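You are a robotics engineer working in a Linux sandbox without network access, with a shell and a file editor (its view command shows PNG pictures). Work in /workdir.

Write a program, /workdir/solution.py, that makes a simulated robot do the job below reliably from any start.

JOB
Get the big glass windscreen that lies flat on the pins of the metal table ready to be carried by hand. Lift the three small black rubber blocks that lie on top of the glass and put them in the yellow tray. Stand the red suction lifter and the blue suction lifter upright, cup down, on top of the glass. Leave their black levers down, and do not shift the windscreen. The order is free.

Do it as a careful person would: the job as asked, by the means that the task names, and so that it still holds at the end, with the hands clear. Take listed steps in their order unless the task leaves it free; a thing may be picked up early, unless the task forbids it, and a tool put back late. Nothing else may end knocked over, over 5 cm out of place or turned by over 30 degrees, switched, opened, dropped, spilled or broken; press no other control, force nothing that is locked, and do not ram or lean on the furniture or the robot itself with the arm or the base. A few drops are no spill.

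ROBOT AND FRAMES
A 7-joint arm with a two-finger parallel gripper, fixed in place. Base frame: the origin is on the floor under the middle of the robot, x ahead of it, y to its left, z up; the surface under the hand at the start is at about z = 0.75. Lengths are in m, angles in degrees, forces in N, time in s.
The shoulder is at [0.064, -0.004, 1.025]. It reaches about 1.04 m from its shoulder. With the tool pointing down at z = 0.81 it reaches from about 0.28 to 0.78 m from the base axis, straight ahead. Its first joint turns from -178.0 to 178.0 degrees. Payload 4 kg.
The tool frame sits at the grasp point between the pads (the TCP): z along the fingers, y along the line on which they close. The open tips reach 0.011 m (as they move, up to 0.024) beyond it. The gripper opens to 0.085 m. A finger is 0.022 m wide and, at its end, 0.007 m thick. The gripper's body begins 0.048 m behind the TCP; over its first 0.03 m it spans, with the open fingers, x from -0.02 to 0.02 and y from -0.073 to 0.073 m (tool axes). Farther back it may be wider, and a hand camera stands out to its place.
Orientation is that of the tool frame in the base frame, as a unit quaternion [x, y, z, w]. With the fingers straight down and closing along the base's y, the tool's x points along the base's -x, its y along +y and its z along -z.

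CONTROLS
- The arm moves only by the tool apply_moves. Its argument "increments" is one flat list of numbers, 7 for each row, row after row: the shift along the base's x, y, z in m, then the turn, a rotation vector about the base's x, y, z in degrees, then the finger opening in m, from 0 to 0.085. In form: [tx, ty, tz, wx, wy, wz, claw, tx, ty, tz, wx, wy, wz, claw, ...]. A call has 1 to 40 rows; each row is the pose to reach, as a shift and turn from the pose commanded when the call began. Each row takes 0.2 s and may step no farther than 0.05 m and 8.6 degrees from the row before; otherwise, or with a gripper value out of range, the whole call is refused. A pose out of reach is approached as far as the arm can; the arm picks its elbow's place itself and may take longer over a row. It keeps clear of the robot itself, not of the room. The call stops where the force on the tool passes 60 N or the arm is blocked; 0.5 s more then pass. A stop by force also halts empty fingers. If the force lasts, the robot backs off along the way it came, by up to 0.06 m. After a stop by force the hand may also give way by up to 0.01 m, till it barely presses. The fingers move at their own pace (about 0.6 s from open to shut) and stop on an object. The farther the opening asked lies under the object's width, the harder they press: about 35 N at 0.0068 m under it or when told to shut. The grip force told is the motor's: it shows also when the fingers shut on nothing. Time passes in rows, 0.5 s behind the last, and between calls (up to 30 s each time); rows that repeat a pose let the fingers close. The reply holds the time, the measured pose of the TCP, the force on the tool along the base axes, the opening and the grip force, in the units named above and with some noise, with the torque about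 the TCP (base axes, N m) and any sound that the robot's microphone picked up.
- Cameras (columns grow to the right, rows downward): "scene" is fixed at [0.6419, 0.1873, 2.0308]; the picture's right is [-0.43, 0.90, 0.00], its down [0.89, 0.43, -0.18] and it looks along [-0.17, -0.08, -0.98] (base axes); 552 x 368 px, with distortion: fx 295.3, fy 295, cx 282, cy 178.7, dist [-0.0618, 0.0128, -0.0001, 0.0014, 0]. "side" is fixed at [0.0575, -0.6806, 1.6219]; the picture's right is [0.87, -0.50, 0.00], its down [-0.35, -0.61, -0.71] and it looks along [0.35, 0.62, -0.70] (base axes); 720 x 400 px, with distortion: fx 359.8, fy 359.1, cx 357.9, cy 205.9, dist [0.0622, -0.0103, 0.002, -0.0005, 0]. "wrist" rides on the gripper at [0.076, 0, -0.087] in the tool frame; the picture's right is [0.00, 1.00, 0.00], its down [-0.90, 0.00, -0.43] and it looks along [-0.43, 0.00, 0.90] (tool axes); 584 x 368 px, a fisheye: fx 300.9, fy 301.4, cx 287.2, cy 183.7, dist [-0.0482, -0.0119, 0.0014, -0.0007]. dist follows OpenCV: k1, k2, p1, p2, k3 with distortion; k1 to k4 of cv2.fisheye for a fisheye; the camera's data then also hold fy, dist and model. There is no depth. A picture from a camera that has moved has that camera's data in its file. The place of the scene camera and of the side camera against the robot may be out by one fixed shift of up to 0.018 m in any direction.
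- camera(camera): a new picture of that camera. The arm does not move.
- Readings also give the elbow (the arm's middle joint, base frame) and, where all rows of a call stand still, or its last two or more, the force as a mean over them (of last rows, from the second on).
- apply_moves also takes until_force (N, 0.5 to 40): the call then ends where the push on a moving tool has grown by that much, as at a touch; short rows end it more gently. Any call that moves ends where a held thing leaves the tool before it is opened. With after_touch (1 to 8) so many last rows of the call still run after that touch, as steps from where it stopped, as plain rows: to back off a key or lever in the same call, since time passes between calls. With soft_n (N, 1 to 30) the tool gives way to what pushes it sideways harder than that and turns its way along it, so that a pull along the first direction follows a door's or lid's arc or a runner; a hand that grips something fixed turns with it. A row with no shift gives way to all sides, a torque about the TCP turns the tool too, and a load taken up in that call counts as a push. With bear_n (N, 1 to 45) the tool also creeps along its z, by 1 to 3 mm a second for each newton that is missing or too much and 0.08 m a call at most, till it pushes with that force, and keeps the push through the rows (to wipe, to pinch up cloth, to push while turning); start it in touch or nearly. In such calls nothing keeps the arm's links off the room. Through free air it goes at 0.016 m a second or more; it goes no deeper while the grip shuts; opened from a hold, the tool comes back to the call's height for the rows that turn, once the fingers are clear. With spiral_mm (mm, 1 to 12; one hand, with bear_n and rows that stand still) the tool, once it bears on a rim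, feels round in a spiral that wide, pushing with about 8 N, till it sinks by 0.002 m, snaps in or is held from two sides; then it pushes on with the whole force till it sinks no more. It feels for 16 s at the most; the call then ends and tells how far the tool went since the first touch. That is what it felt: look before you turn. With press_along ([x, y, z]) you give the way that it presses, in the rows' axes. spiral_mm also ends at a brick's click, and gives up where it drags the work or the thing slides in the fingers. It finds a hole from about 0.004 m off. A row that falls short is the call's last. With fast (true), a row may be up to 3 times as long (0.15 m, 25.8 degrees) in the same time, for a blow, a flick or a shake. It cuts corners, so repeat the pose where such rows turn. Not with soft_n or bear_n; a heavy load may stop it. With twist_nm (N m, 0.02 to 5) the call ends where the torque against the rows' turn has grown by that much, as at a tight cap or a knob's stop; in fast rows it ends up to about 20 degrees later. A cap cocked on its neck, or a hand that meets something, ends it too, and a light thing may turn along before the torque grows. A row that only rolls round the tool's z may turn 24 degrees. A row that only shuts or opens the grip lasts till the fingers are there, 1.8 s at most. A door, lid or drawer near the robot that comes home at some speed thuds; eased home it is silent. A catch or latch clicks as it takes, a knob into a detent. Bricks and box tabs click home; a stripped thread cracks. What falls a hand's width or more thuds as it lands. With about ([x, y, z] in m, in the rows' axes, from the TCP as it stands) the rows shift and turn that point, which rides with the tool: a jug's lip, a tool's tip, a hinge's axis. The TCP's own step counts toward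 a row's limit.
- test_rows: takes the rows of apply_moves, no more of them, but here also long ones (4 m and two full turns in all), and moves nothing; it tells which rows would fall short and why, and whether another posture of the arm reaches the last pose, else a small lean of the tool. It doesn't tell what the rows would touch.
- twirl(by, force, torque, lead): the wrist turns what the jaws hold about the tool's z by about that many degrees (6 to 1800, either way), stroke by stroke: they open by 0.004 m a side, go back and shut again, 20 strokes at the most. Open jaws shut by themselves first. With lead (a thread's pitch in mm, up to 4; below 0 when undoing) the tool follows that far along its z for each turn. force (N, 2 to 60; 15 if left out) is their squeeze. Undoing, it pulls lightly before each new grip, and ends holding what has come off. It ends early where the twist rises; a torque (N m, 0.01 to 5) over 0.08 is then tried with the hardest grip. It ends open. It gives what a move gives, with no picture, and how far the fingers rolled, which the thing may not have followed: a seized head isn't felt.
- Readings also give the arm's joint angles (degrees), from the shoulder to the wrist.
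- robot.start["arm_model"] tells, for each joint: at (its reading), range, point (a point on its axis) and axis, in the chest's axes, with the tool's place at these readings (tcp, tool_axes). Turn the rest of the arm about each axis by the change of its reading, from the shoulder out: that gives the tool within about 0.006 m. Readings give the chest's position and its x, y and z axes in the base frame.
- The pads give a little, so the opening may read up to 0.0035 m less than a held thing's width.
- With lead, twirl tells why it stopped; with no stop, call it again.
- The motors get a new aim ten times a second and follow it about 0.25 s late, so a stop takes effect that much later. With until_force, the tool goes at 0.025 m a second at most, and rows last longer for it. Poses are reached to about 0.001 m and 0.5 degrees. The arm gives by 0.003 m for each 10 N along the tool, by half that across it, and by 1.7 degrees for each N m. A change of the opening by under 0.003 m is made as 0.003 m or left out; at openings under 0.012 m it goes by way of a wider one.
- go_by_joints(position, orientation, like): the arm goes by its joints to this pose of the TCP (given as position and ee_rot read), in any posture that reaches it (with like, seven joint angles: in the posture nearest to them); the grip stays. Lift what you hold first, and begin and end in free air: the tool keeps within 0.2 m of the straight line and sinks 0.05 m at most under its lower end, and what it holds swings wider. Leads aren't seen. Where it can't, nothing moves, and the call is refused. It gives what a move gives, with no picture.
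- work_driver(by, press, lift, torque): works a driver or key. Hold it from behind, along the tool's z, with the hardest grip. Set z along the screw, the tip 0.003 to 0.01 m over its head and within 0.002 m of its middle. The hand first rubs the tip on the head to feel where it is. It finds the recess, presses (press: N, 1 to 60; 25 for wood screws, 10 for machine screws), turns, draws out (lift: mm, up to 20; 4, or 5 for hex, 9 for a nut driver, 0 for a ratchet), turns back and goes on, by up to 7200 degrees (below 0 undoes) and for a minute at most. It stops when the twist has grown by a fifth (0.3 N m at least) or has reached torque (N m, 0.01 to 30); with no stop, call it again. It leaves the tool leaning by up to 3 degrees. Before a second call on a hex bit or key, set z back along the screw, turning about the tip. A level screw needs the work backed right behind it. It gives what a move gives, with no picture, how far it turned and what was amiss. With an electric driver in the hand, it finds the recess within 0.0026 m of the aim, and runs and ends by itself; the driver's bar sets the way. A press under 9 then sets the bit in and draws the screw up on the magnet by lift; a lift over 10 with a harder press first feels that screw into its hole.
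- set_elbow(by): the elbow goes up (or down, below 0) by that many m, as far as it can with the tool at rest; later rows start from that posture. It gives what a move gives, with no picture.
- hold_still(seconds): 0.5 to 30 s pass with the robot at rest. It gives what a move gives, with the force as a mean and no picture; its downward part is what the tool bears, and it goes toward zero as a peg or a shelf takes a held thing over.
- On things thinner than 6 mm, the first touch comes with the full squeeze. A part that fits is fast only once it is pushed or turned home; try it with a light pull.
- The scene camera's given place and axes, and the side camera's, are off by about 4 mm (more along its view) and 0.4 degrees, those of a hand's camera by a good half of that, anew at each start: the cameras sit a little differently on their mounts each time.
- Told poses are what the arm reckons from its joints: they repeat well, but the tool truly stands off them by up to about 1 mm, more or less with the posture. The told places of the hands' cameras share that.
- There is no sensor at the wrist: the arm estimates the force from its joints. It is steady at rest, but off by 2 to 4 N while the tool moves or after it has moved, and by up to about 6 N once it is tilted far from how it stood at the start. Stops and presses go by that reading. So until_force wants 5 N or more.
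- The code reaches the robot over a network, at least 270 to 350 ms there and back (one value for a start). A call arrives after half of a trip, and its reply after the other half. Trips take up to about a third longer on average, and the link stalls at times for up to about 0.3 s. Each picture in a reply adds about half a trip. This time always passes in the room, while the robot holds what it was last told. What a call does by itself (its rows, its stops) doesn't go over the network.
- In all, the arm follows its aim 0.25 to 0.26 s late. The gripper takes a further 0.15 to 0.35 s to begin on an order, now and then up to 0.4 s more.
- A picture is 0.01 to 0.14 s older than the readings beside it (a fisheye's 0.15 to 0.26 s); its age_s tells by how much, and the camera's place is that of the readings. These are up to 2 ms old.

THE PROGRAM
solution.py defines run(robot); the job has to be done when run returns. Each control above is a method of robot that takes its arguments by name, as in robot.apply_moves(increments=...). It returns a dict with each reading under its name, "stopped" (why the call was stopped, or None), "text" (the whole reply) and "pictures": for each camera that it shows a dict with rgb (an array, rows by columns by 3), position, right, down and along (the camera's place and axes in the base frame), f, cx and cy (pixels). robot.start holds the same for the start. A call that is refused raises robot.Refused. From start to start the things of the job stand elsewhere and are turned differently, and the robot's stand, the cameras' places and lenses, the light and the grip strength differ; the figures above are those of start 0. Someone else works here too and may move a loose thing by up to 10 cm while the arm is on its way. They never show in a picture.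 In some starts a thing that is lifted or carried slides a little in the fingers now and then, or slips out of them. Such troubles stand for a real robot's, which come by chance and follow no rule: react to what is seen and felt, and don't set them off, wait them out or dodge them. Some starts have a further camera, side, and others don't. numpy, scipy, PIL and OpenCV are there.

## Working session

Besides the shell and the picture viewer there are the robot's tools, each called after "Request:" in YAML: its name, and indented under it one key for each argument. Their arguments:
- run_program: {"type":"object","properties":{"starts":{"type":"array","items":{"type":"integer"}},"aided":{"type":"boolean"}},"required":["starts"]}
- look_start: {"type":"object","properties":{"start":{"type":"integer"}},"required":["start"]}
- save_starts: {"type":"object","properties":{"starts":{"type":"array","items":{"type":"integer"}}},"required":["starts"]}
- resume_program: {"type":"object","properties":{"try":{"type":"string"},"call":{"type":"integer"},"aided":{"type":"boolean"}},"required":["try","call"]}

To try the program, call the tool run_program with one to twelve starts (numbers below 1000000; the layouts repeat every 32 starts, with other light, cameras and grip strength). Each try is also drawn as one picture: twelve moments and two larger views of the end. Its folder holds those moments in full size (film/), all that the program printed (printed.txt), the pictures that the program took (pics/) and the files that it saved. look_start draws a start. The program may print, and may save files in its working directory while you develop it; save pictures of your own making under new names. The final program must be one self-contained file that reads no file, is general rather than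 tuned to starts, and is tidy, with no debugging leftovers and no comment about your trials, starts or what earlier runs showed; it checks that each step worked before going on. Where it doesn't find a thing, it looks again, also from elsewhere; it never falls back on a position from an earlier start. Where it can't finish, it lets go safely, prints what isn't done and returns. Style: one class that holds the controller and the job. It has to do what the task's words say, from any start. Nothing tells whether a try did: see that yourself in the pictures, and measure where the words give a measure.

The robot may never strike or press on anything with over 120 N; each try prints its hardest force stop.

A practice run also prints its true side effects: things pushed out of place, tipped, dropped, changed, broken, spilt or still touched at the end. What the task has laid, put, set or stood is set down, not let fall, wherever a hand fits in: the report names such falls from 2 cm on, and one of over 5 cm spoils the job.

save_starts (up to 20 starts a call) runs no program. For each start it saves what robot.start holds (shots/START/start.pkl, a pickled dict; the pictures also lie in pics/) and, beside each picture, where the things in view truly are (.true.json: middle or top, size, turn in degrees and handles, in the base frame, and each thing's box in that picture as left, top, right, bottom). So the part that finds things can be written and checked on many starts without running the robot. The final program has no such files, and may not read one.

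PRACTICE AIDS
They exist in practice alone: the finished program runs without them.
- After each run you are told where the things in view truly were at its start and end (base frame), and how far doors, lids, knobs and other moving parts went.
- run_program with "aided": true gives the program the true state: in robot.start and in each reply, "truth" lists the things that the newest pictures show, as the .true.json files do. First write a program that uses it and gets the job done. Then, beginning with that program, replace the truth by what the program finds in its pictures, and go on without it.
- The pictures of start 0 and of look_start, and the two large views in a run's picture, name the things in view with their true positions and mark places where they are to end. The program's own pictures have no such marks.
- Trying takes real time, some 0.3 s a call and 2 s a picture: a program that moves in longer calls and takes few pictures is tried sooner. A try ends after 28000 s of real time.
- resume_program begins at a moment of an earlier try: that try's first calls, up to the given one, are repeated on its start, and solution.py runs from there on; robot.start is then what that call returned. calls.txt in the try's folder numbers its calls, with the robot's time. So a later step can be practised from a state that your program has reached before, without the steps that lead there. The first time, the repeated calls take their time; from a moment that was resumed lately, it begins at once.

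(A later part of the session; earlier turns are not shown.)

View /workdir/runs/004_start1/film.png

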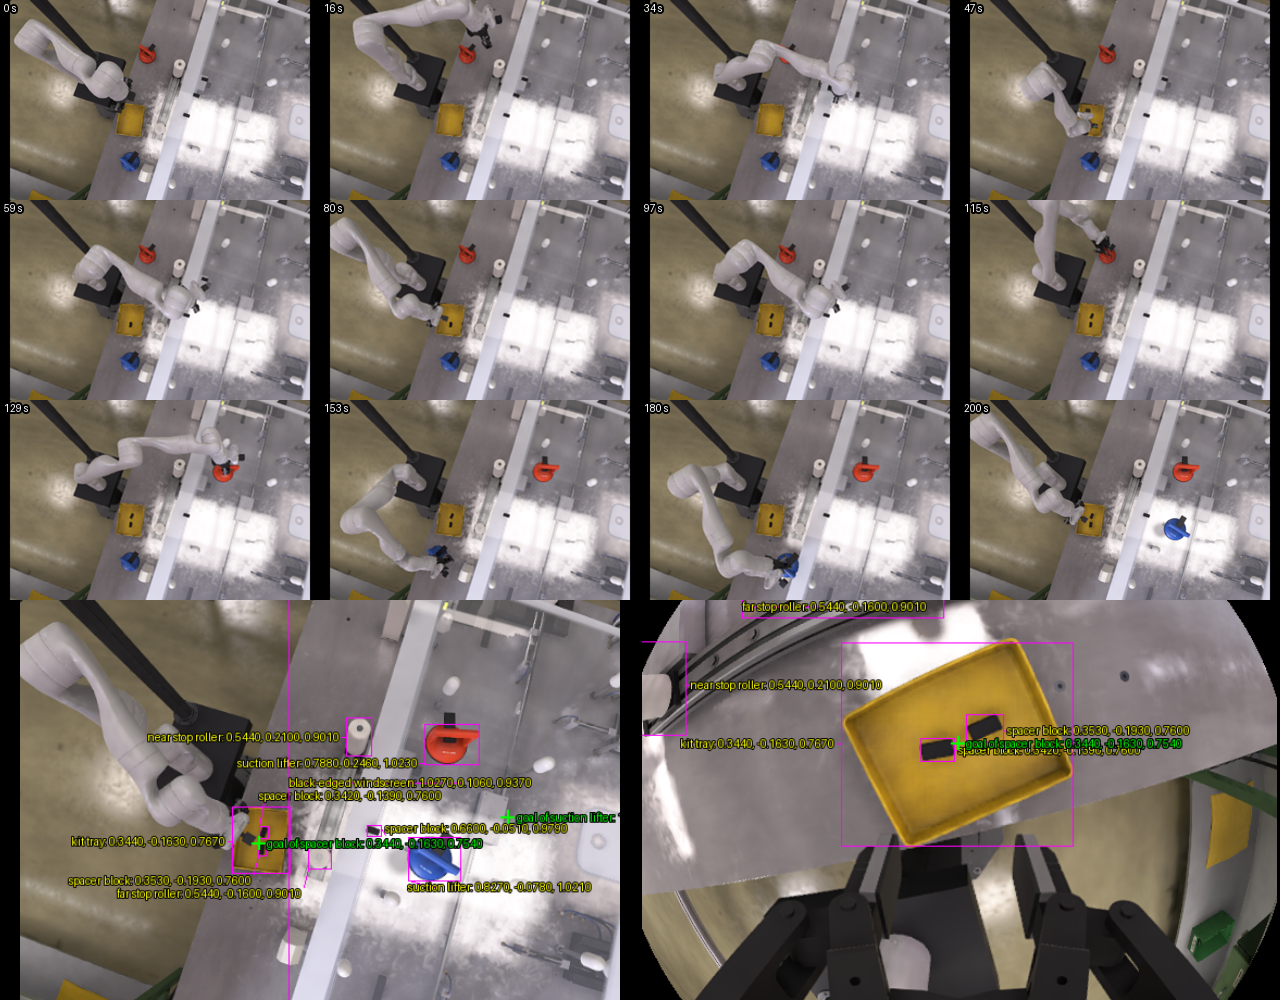

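```bash
cd /workdir && wc -l solution.py && cat -n solution.py | sed -n 1,330p
```

```text
818 solution.py
     1	"""Move the rubber blocks from the windscreen into the tray and stand both suction lifters on the glass.
     2	
     3	Poses are 4 x 4 matrices in the base frame; lengths are in m and angles in degrees.
     4	"""
     5	from itertools import product
     6	
     7	import cv2
     8	import numpy as np
     9	from scipy.optimize import minimize
    10	from scipy.spatial.transform import Rotation
    11	
    12	# The workstation, in the windscreen's frame: origin on the floor under its middle, x away from the robot.
    13	TABLE_Z = 0.75
    14	TABLE_X, TABLE_Y = (-0.80, 0.45), (-1.05, 1.0)
    15	GLASS_Z, GLASS_SAG = 0.977, 0.13            # its top lies at GLASS_Z - GLASS_SAG * y ** 2
    16	GLASS_HALF, GLASS_BAND = (0.44, 0.757), 0.085
    17	ROLLERS, ROLLER_RADIUS = ((-0.483, 0.104), (-0.483, -0.266)), 0.032
    18	POSTS, POST_HALF = ((-0.484, 0.563), (-0.484, -0.525)), (0.031, 0.025)
    19	RAIL, RAIL_HALF, RAIL_Z = (-0.483, -0.065), (0.03, 0.275), 0.805
    20	STOPS_Z = 0.989                             # top of the rollers and the posts
    21	
    22	# The loose things; each has its origin under its middle.
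    23	BLOCK_COUNT, BLOCK_SIZE = 3, (0.035, 0.018, 0.012)
    24	TRAY_HALF, TRAY_RIM, TRAY_FLOOR = (0.1, 0.08), 0.035, 0.004
    25	CUP_RADIUS, BAR_HEIGHT, BAR_RADIUS, BAR_HALF = 0.059, 0.086, 0.011, 0.057
    26	LIFTERS = ("red", "blue")
    27	HUES = {"red": 5.0, "blue": 222.0, "tray": 44.0}
    28	
    29	# The hand.
    30	FINGERS_DOWN = np.diag([1.0, -1.0, -1.0, 1.0])
    31	LENS = np.array([0.076, 0.0, -0.087])
    32	FULL_OPENING, TOUCH_N = 0.085, 7.0
    33	HOVER = 0.03
    34	TRIES = 5
    35	UP = np.array([0.0, 0.0, 1.0])
    36	
    37	
    38	class WindscreenJob:
    39	    def __init__(self, robot):
    40	        self.robot = robot
    41	        self.reading = robot.start
    42	        self.grip = FULL_OPENING
    43	        self.held = None                    # name of the thing in the fingers
    44	        self.load = None                    # balls (x, y, z, radius) round it, in the tool frame
    45	        self.glass = None
    46	        self.things = {}                    # last seen poses of the tray and the lifters
    47	        self.blocks = []                    # last seen (pose, size) of the blocks in view
    48	        arm = robot.start["arm_model"]
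    49	        links = np.array([arm["point"][1], arm["point"][3], arm["point"][5], arm["tcp"]])
    50	        self.links = np.linalg.norm(np.diff(links, axis=0), axis=1)
    51	        self.shoulder = np.array(robot.start["chest position"]) + [*arm["point"][0][:2], links[0, 2]]
    52	
    53	    # ------------------------------------------------------------------ geometry
    54	
    55	    @staticmethod
    56	    def frame(position=(0.0, 0.0, 0.0), yaw=0.0, tilt=(0.0, 0.0)):
    57	        """A pose that is turned by yaw about the vertical and then tilted about its own x and y."""
    58	        pose = np.eye(4)
    59	        turn = Rotation.from_rotvec([0.0, 0.0, yaw], degrees=True)
    60	        pose[:3, :3] = (turn * Rotation.from_rotvec([*tilt, 0.0], degrees=True)).as_matrix()
    61	        pose[:3, 3] = position
    62	        return pose
    63	
    64	    @staticmethod
    65	    def shifted(pose, shift):
    66	        pose = pose.copy()
    67	        pose[..., :3, 3] += shift
    68	        return pose
    69	
    70	    def backed(self, pose, distance):
    71	        """A tool pose drawn back along its fingers."""
    72	        return self.shifted(pose, -distance * pose[..., :3, 2])
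    73	
    74	    @staticmethod
    75	    def outward(pose, points):
    76	        """Points given in a pose's frame, in the base frame."""
    77	        return np.asarray(points) @ pose[:3, :3].T + pose[:3, 3]
    78	
    79	    @staticmethod
    80	    def inward(pose, points):
    81	        """Points given in the base frame, in a pose's frame."""
    82	        return (np.asarray(points) - pose[:3, 3]) @ pose[:3, :3]
    83	
    84	    @staticmethod
    85	    def gap(a, b):
    86	        """Distance and angle between two poses."""
    87	        cosine = (np.trace(a[:3, :3].T @ b[:3, :3]) - 1) / 2
    88	        return np.linalg.norm(a[:3, 3] - b[:3, 3]), np.degrees(np.arccos(np.clip(cosine, -1, 1)))
    89	
    90	    @staticmethod
    91	    def corners(xs, ys, zs):
    92	        return np.array(list(product(xs, ys, zs)), float)
    93	
    94	    @staticmethod
    95	    def ring(radius, z, count=24):
    96	        angle = np.linspace(0, 2 * np.pi, count, endpoint=False)
    97	        return np.c_[radius * np.cos(angle), radius * np.sin(angle), np.full(count, z)]
    98	
    99	    def on_glass(self, x, y, yaw=0.0):
   100	        """The pose of a thing that rests on the curved glass at (x, y) of the windscreen's frame."""
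   101	        slope = -np.degrees(np.arctan(2 * GLASS_SAG * y))
   102	        return self.glass @ self.frame((x, y, GLASS_Z - GLASS_SAG * y * y), 0.0, (slope, 0.0)) @ self.frame(yaw=yaw)
   103	
   104	    def resting(self, surface, x, y, yaw=0.0):
   105	        """The pose of a thing that rests on a surface at (x, y) of the base frame."""
   106	        if surface == "glass":
   107	            return self.on_glass(*self.inward(self.glass, (x, y, 0.0))[:2], yaw)
   108	        return self.frame((x, y, TABLE_Z + (TRAY_FLOOR if surface == "tray" else 0.0)), yaw)
   109	
   110	    def covers(self, surface, point):
   111	        """Whether a surface extends to the point, as seen from above."""
   112	        if surface == "tray":
   113	            return "tray" in self.things and all(abs(self.inward(self.things["tray"], point)[:2]) < TRAY_HALF)
   114	        x, y, _ = self.inward(self.glass, point)
   115	        if surface == "glass":
   116	            return abs(x) < GLASS_HALF[0] and abs(y) < GLASS_HALF[1]
   117	        return TABLE_X[0] < x < TABLE_X[1] and TABLE_Y[0] < y < TABLE_Y[1]
   118	
   119	    # ------------------------------------------------------------------ shapes, as lists of (convex part, shade)
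   120	
   121	    def lifter_shape(self):
   122	        cup = np.r_[self.ring(0.058, 0.006), self.ring(0.056, 0.012), self.ring(0.04, 0.024), self.ring(0.02, 0.029)]
   123	        lever = self.corners((-0.0135, 0.0135), (-0.078, 0.008), (0.035, 0.042))
   124	        post = np.r_[self.corners((0.036, 0.053), (-0.011, 0.011), (0.015,)),
   125	                     self.corners((0.044, 0.056), (-0.009, 0.009), (BAR_HEIGHT,))]
   126	        bar = np.r_[self.ring(BAR_RADIUS, -BAR_HALF, 12), self.ring(BAR_RADIUS, BAR_HALF, 12)][:, ::-1]
   127	        return [(cup, 255), (lever, 0), (post, 255), (post * (-1, 1, 1), 255), (bar + BAR_HEIGHT * UP, 255)]
   128	
   129	    def tray_shape(self):
   130	        rim = self.corners((-1, 1), (-1, 1), (1,)) * (*TRAY_HALF, TRAY_RIM)
   131	        return [(np.r_[rim, rim * (0.97, 0.97, 0.0)], 255)]
   132	
   133	    def block_shape(self, size):
   134	        return [(self.corners((-0.5, 0.5), (-0.5, 0.5), (0, 1)) * size, 255)]
   135	
   136	    @staticmethod
   137	    def tip_reach(opening):
   138	        """How far the fingertips stand out beyond the TCP."""
   139	        return 0.024 - 0.013 * (opening / FULL_OPENING) ** 2
   140	
   141	    def hand_shape(self, opening):
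   142	        half, tip = opening / 2, self.tip_reach(opening)
   143	        pad = np.r_[self.corners((-0.013, 0.013), (half - 0.002, half + 0.01), (tip + 0.002,)),
   144	                    self.corners((-0.015, 0.015), (half - 0.002, half + 0.02), (tip - 0.04,))]
   145	        links = np.r_[self.corners((-0.02, 0.02), (half - 0.002, half + 0.036), (tip - 0.036,)),
   146	                      self.corners((-0.024, 0.024), (0.0, 0.076), (-0.075,))]
   147	        return [(part * (1, side, 1), 255) for part in (pad, links) for side in (-1, 1)]
   148	
   149	    # ------------------------------------------------------------------ pictures
   150	
   151	    @staticmethod
   152	    def project(pic, points):
   153	        """Pixels of base-frame points; far outside the picture where the lens doesn't show them."""
   154	        x, y, z = np.moveaxis((points - pic["position"]) @ np.array([pic["right"], pic["down"], pic["along"]]).T, -1, 0)
   155	        k = np.asarray(pic.get("dist", np.zeros(5)))
   156	        across = np.hypot(x, y) + 1e-9
   157	        angle = np.minimum(np.arctan2(across, z), 1.15)
   158	        if pic.get("model") == "fisheye":
   159	            scale = angle * np.polyval([*k[3::-1], 1.0], angle ** 2) / across
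   160	            u, v = x * scale, y * scale
   161	        else:
   162	            x, y = x * np.tan(angle) / across, y * np.tan(angle) / across
   163	            r2 = x * x + y * y
   164	            scale = np.polyval([k[4], k[1], k[0], 1.0], r2)
   165	            u = x * scale + 2 * k[2] * x * y + k[3] * (r2 + 2 * x * x)
   166	            v = y * scale + 2 * k[3] * x * y + k[2] * (r2 + 2 * y * y)
   167	        return np.stack([pic["f"] * u + pic["cx"], pic.get("fy", pic["f"]) * v + pic["cy"]], -1)
   168	
   169	    def hit(self, pic, pixel, surface, height):
   170	        """Where a pixel's ray passes at a height over a surface, or None if the surface isn't there."""
   171	        lens = np.array([[pic["f"], 0, pic["cx"]], [0, pic.get("fy", pic["f"]), pic["cy"]], [0, 0, 1.0]])
   172	        undistort = cv2.fisheye.undistortPoints if pic.get("model") == "fisheye" else cv2.undistortPoints
   173	        u, v = undistort(np.array([[pixel]], float), lens, np.asarray(pic.get("dist", np.zeros(5)), float)).ravel()
   174	        ray = u * pic["right"] + v * pic["down"] + pic["along"]
   175	        point = self.glass[:3, 3]
   176	        for _ in range(3):
   177	            drop = self.resting(surface, *point[:2])[2, 3] + height - pic["position"][2]
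   178	            if drop >= 0 or ray[2] > -0.2:
   179	                return None
   180	            point = pic["position"] + ray * drop / ray[2]
   181	        return point if self.covers(surface, point) else None
   182	
   183	    def draw(self, pic, shape, pose, box):
   184	        """The shaded outline of a shape within box (left, top, width, height), from 0 to 1."""
   185	        canvas = np.zeros((2 * box[3], 2 * box[2]), np.uint8)
   186	        for part, shade in shape:
   187	            pixels = (self.project(pic, self.outward(pose, part)) - box[:2]) * 2 + 0.5
   188	            cv2.fillConvexPoly(canvas, cv2.convexHull(np.round(pixels * 16).astype(np.int32)), shade, cv2.LINE_8, 4)
   189	        return cv2.resize(canvas, tuple(box[2:]), interpolation=cv2.INTER_AREA) / np.float32(255)
   190	
   191	    def prepare(self, pic):
   192	        """Adds the pixels' hue, saturation and value to a picture, and which of them the hand leaves open."""
   193	        pic = dict(pic)
   194	        for key in ("position", "right", "down", "along"):
   195	            pic[key] = np.asarray(pic[key], float)
   196	        pic["hsv"] = cv2.cvtColor(cv2.GaussianBlur(np.float32(pic["rgb"]), (0, 0), 0.6), cv2.COLOR_RGB2HSV)
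   197	        height, width = pic["hsv"].shape[:2]
   198	        pic["open"] = np.ones((height, width), np.float32)
   199	        if np.linalg.norm(pic["position"] - self.pose[:3, 3]) < 0.15:
   200	            hand = self.draw(pic, self.hand_shape(self.reading["opening"]), self.pose, np.array([0, 0, width, height]))
   201	            rows, columns = np.indices((height, width))
   202	            pic["open"][(hand > 0) | (np.hypot(columns - pic["cx"], rows - pic["cy"]) > 0.48 * width)] = 0
   203	        return pic
   204	
   205	    def picture(self, camera="wrist"):
   206	        return self.prepare(self.robot.camera(camera=camera)["pictures"][camera])
   207	
   208	    def match(self, pic, seen, shape, rest, guesses):
   209	        """Fits a shape's outline to the seen pixels. rest(x, y, yaw) gives its pose, guesses are such triples.
   210	
   211	        Returns the pose, the overlap (0 to 1) and the share of the outline that is in view.
   212	        """
   213	        outline = np.concatenate([self.project(pic, self.outward(rest(*guess), part))
   214	                                  for guess in guesses for part, _ in shape])
   215	        low, high = outline.min(0), outline.max(0)
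   216	        border = 0.15 * max(high - low) + 3
   217	        box = np.r_[low - border, high - low + 2 * border].astype(int)
   218	        crop = np.float32([[1, 0, -box[0]], [0, 1, -box[1]]])
   219	        seen, visible = (cv2.warpAffine(image, crop, tuple(box[2:])) for image in (seen, pic["open"]))
   220	
   221	        def misfit(place):
   222	            drawn = self.draw(pic, shape, rest(*place), box)
   223	            return np.sum(visible * (drawn - seen) ** 2) / (np.sum(visible * (drawn ** 2 + seen ** 2)) + 1e-6)
   224	
   225	        stride = 0.08 * np.ptp(shape[0][0], axis=0).max()
   226	        best = min((minimize(misfit, guess, method="Nelder-Mead", options={
   227	            "initial_simplex": np.vstack([guess, guess + np.diag([stride, stride, 10.0])]),
   228	            "xatol": 0.2, "fatol": 1e-4, "maxfev": 140}) for guess in sorted(np.array(guesses), key=misfit)[:2]),
   229	            key=lambda result: result.fun)
   230	        drawn = self.draw(pic, shape, rest(*best.x), box)
   231	        return rest(*best.x), 1 - best.fun, np.sum(drawn * visible) / (np.sum(drawn) + 1e-6)
   232	
   233	    # ------------------------------------------------------------------ finding things
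   234	
   235	    def glass_marks(self, gap):
   236	        """Pairs of points, the first one brighter, across the edges of the glass's rim, the rollers and the posts."""
   237	        pairs = []
   238	        for y in np.linspace(-0.66, 0.66, 34):
   239	            z = GLASS_Z - GLASS_SAG * y * y
   240	            pairs.append(((-GLASS_HALF[0], y, z), (-1, 0, 0)))
   241	            pairs.append(((GLASS_BAND - GLASS_HALF[0], y, z), (1, 0, 0)))
   242	        for centre, way in product(ROLLERS, self.ring(1.0, 0.0, 20)):
   243	            pairs.append((np.r_[centre, STOPS_Z] + ROLLER_RADIUS * way, way))
   244	        for centre, side, along in product(POSTS, (-1, 1), np.linspace(-0.7, 0.7, 3)):
   245	            pairs.append(((centre[0] + 0.013 * along, centre[1] + side * POST_HALF[1], STOPS_Z), (0, side, 0)))
   246	            pairs.append(((centre[0] + 0.013 * side, centre[1] + along * POST_HALF[1], STOPS_Z), (side, 0, 0)))
   247	        for x, side in product(np.linspace(-0.38, -0.1, 8), (-1, 1)):
   248	            y = GLASS_HALF[1] - 0.065 * (x + GLASS_HALF[0])
   249	            pairs.append(((x, side * y, GLASS_Z - GLASS_SAG * y * y), (0, side, 0)))
   250	        edges, ways = np.array(pairs, float).transpose(1, 0, 2)
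   251	        return np.stack([edges - gap * ways, edges + gap * ways])
   252	
   253	    def glass_scores(self, pics, places, gap):
   254	        """How well the windscreen's edges show in the pictures for each (x, y, yaw): 1 at best."""
   255	        marks = self.glass_marks(gap)
   256	        spots = (marks[..., 0] + 1j * marks[..., 1]) * np.exp(1j * np.radians(places[:, 2, None, None]))
   257	        spots += (places[:, 0] + 1j * places[:, 1])[:, None, None]
   258	        points = np.stack([spots.real, spots.imag, np.broadcast_to(marks[..., 2], spots.shape)], -1)
   259	        total, count = 0.0, 0.0
   260	        for pic in pics:
   261	            pale = np.where(pic["open"] > 0, pic["hsv"][..., 2] * (1 - pic["hsv"][..., 1]), np.nan)
   262	            pixels = np.float32(self.project(pic, points)).reshape(len(places), -1, 2)
   263	            values = cv2.remap(pale, pixels, None, cv2.INTER_LINEAR, borderValue=np.nan).reshape(spots.shape)
   264	            contrast = np.tanh((values[:, 0] - values[:, 1]) / 25)
   265	            total, count = total + np.nansum(contrast, 1), count + np.isfinite(contrast).sum(1)
   266	        return total / (count + 30)
   267	
   268	    def find_glass(self, pics):
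   269	        """The windscreen's pose from hand camera pictures, or None."""
   270	        best = np.array([1.0, 0.0, 0.0])
   271	        for spans, steps, gap in (((0.24, 0.39, 6), (0.015, 0.015, 3), 0.012),
   272	                                  ((0.02, 0.032, 3), (0.004, 0.004, 0.75), 0.006),
   273	                                  ((0.005, 0.005, 0.6), (0.001, 0.001, 0.2), 0.003)):
   274	            places = best + self.corners(*(np.arange(-s, s + d / 2, d) for s, d in zip(spans, steps)))
   275	            scores = np.concatenate([self.glass_scores(pics, part, gap) for part in np.array_split(places, 8)])
   276	            best = places[scores.argmax()]
   277	        self.note("glass", best.round(4), scores.max())
   278	        return self.frame((*best[:2], 0.0), best[2]) if scores.max() > 0.4 else None
   279	
   280	    @staticmethod
   281	    def blobs(mask, least):
   282	        """(mask, middle pixel) of each patch of at least so many pixels, the largest first."""
   283	        _, labels, stats, middles = cv2.connectedComponentsWithStats(np.uint8(mask))
   284	        order = 1 + np.argsort(-stats[1:, cv2.CC_STAT_AREA])
   285	        return [(labels == i, middles[i]) for i in order if stats[i, cv2.CC_STAT_AREA] >= least]
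   286	
   287	    @staticmethod
   288	    def coloured(pic, name):
   289	        """How much each pixel has the colour of the tray or a lifter, from 0 to 1."""
   290	        hue, saturation, value = np.moveaxis(pic["hsv"], -1, 0)
   291	        fits = (abs((hue - HUES[name] + 180) % 360 - 180) < 20) & (value > 35)
   292	        return np.float32(fits * np.clip((saturation - (0.5 if name == "tray" else 0.35)) / 0.2, 0, 1))
   293	
   294	    def find(self, pic, name):
   295	        """The pose of the tray or a lifter in a picture, or None; what is found is remembered."""
   296	        seen = self.coloured(pic, name) * pic["open"]
   297	        if name == "tray":
   298	            shape, surfaces, yaws = self.tray_shape(), ("table",), range(0, 180, 20)
   299	        else:
   300	            shape, surfaces, yaws = self.lifter_shape(), ("table", "glass"), range(0, 360, 20)
   301	        fits = []
   302	        patches = self.blobs(cv2.dilate(seen, np.ones((5, 5))) > 0.5, 150)[:4]
   303	        for (_, middle), surface in product(patches, surfaces):
   304	            point = self.hit(pic, middle, surface, 0.03)
   305	            if point is not None:
   306	                fits.append(self.match(pic, seen, shape, lambda *place: self.resting(surface, *place),
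   307	                                       [(*point[:2], yaw) for yaw in yaws]))
   308	        self.note(name, [(f[0][:3, 3].round(3).tolist(), round(float(f[1]), 3), round(float(f[2]), 2)) for f in fits])
   309	        fits = [fit for fit in fits if fit[1] > 0.88 and fit[2] > 0.6]
   310	        if not fits:
   311	            return None
   312	        self.things[name] = max(fits, key=lambda fit: fit[1])[0]
   313	        return self.things[name]
   314	
   315	    def find_blocks(self, pic, surface):
   316	        """(pose, size) of each block that lies on a surface; size is its length, width and height as it lies."""
   317	        value = pic["hsv"][..., 2]
   318	        distance = pic["position"][2] - (GLASS_Z if surface == "glass" else TABLE_Z)
   319	        span = int(0.045 * pic["f"] / max(distance, 0.1)) | 1
   320	        ground = cv2.morphologyEx(value, cv2.MORPH_CLOSE, np.ones((span, span)))
   321	        dark = np.clip((0.75 - value / (ground + 1)) / 0.3, 0, 1) * pic["open"]
   322	        length, width, height = BLOCK_SIZE
   323	        sizes = (BLOCK_SIZE, (length, height, width), (width, height, length))
   324	        found = []
   325	        for patch, middle in self.blobs(dark > 0.5, 12):
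   326	            point = self.hit(pic, middle, surface, height / 2)
   327	            if point is None or np.percentile(value[patch], 30) > 90:
   328	                continue
   329	            area = patch.sum() * (np.linalg.norm(point - pic["position"]) / pic["f"]) ** 2 / (length * width)
   330	            if not 0.3 < area < 2.0:
```

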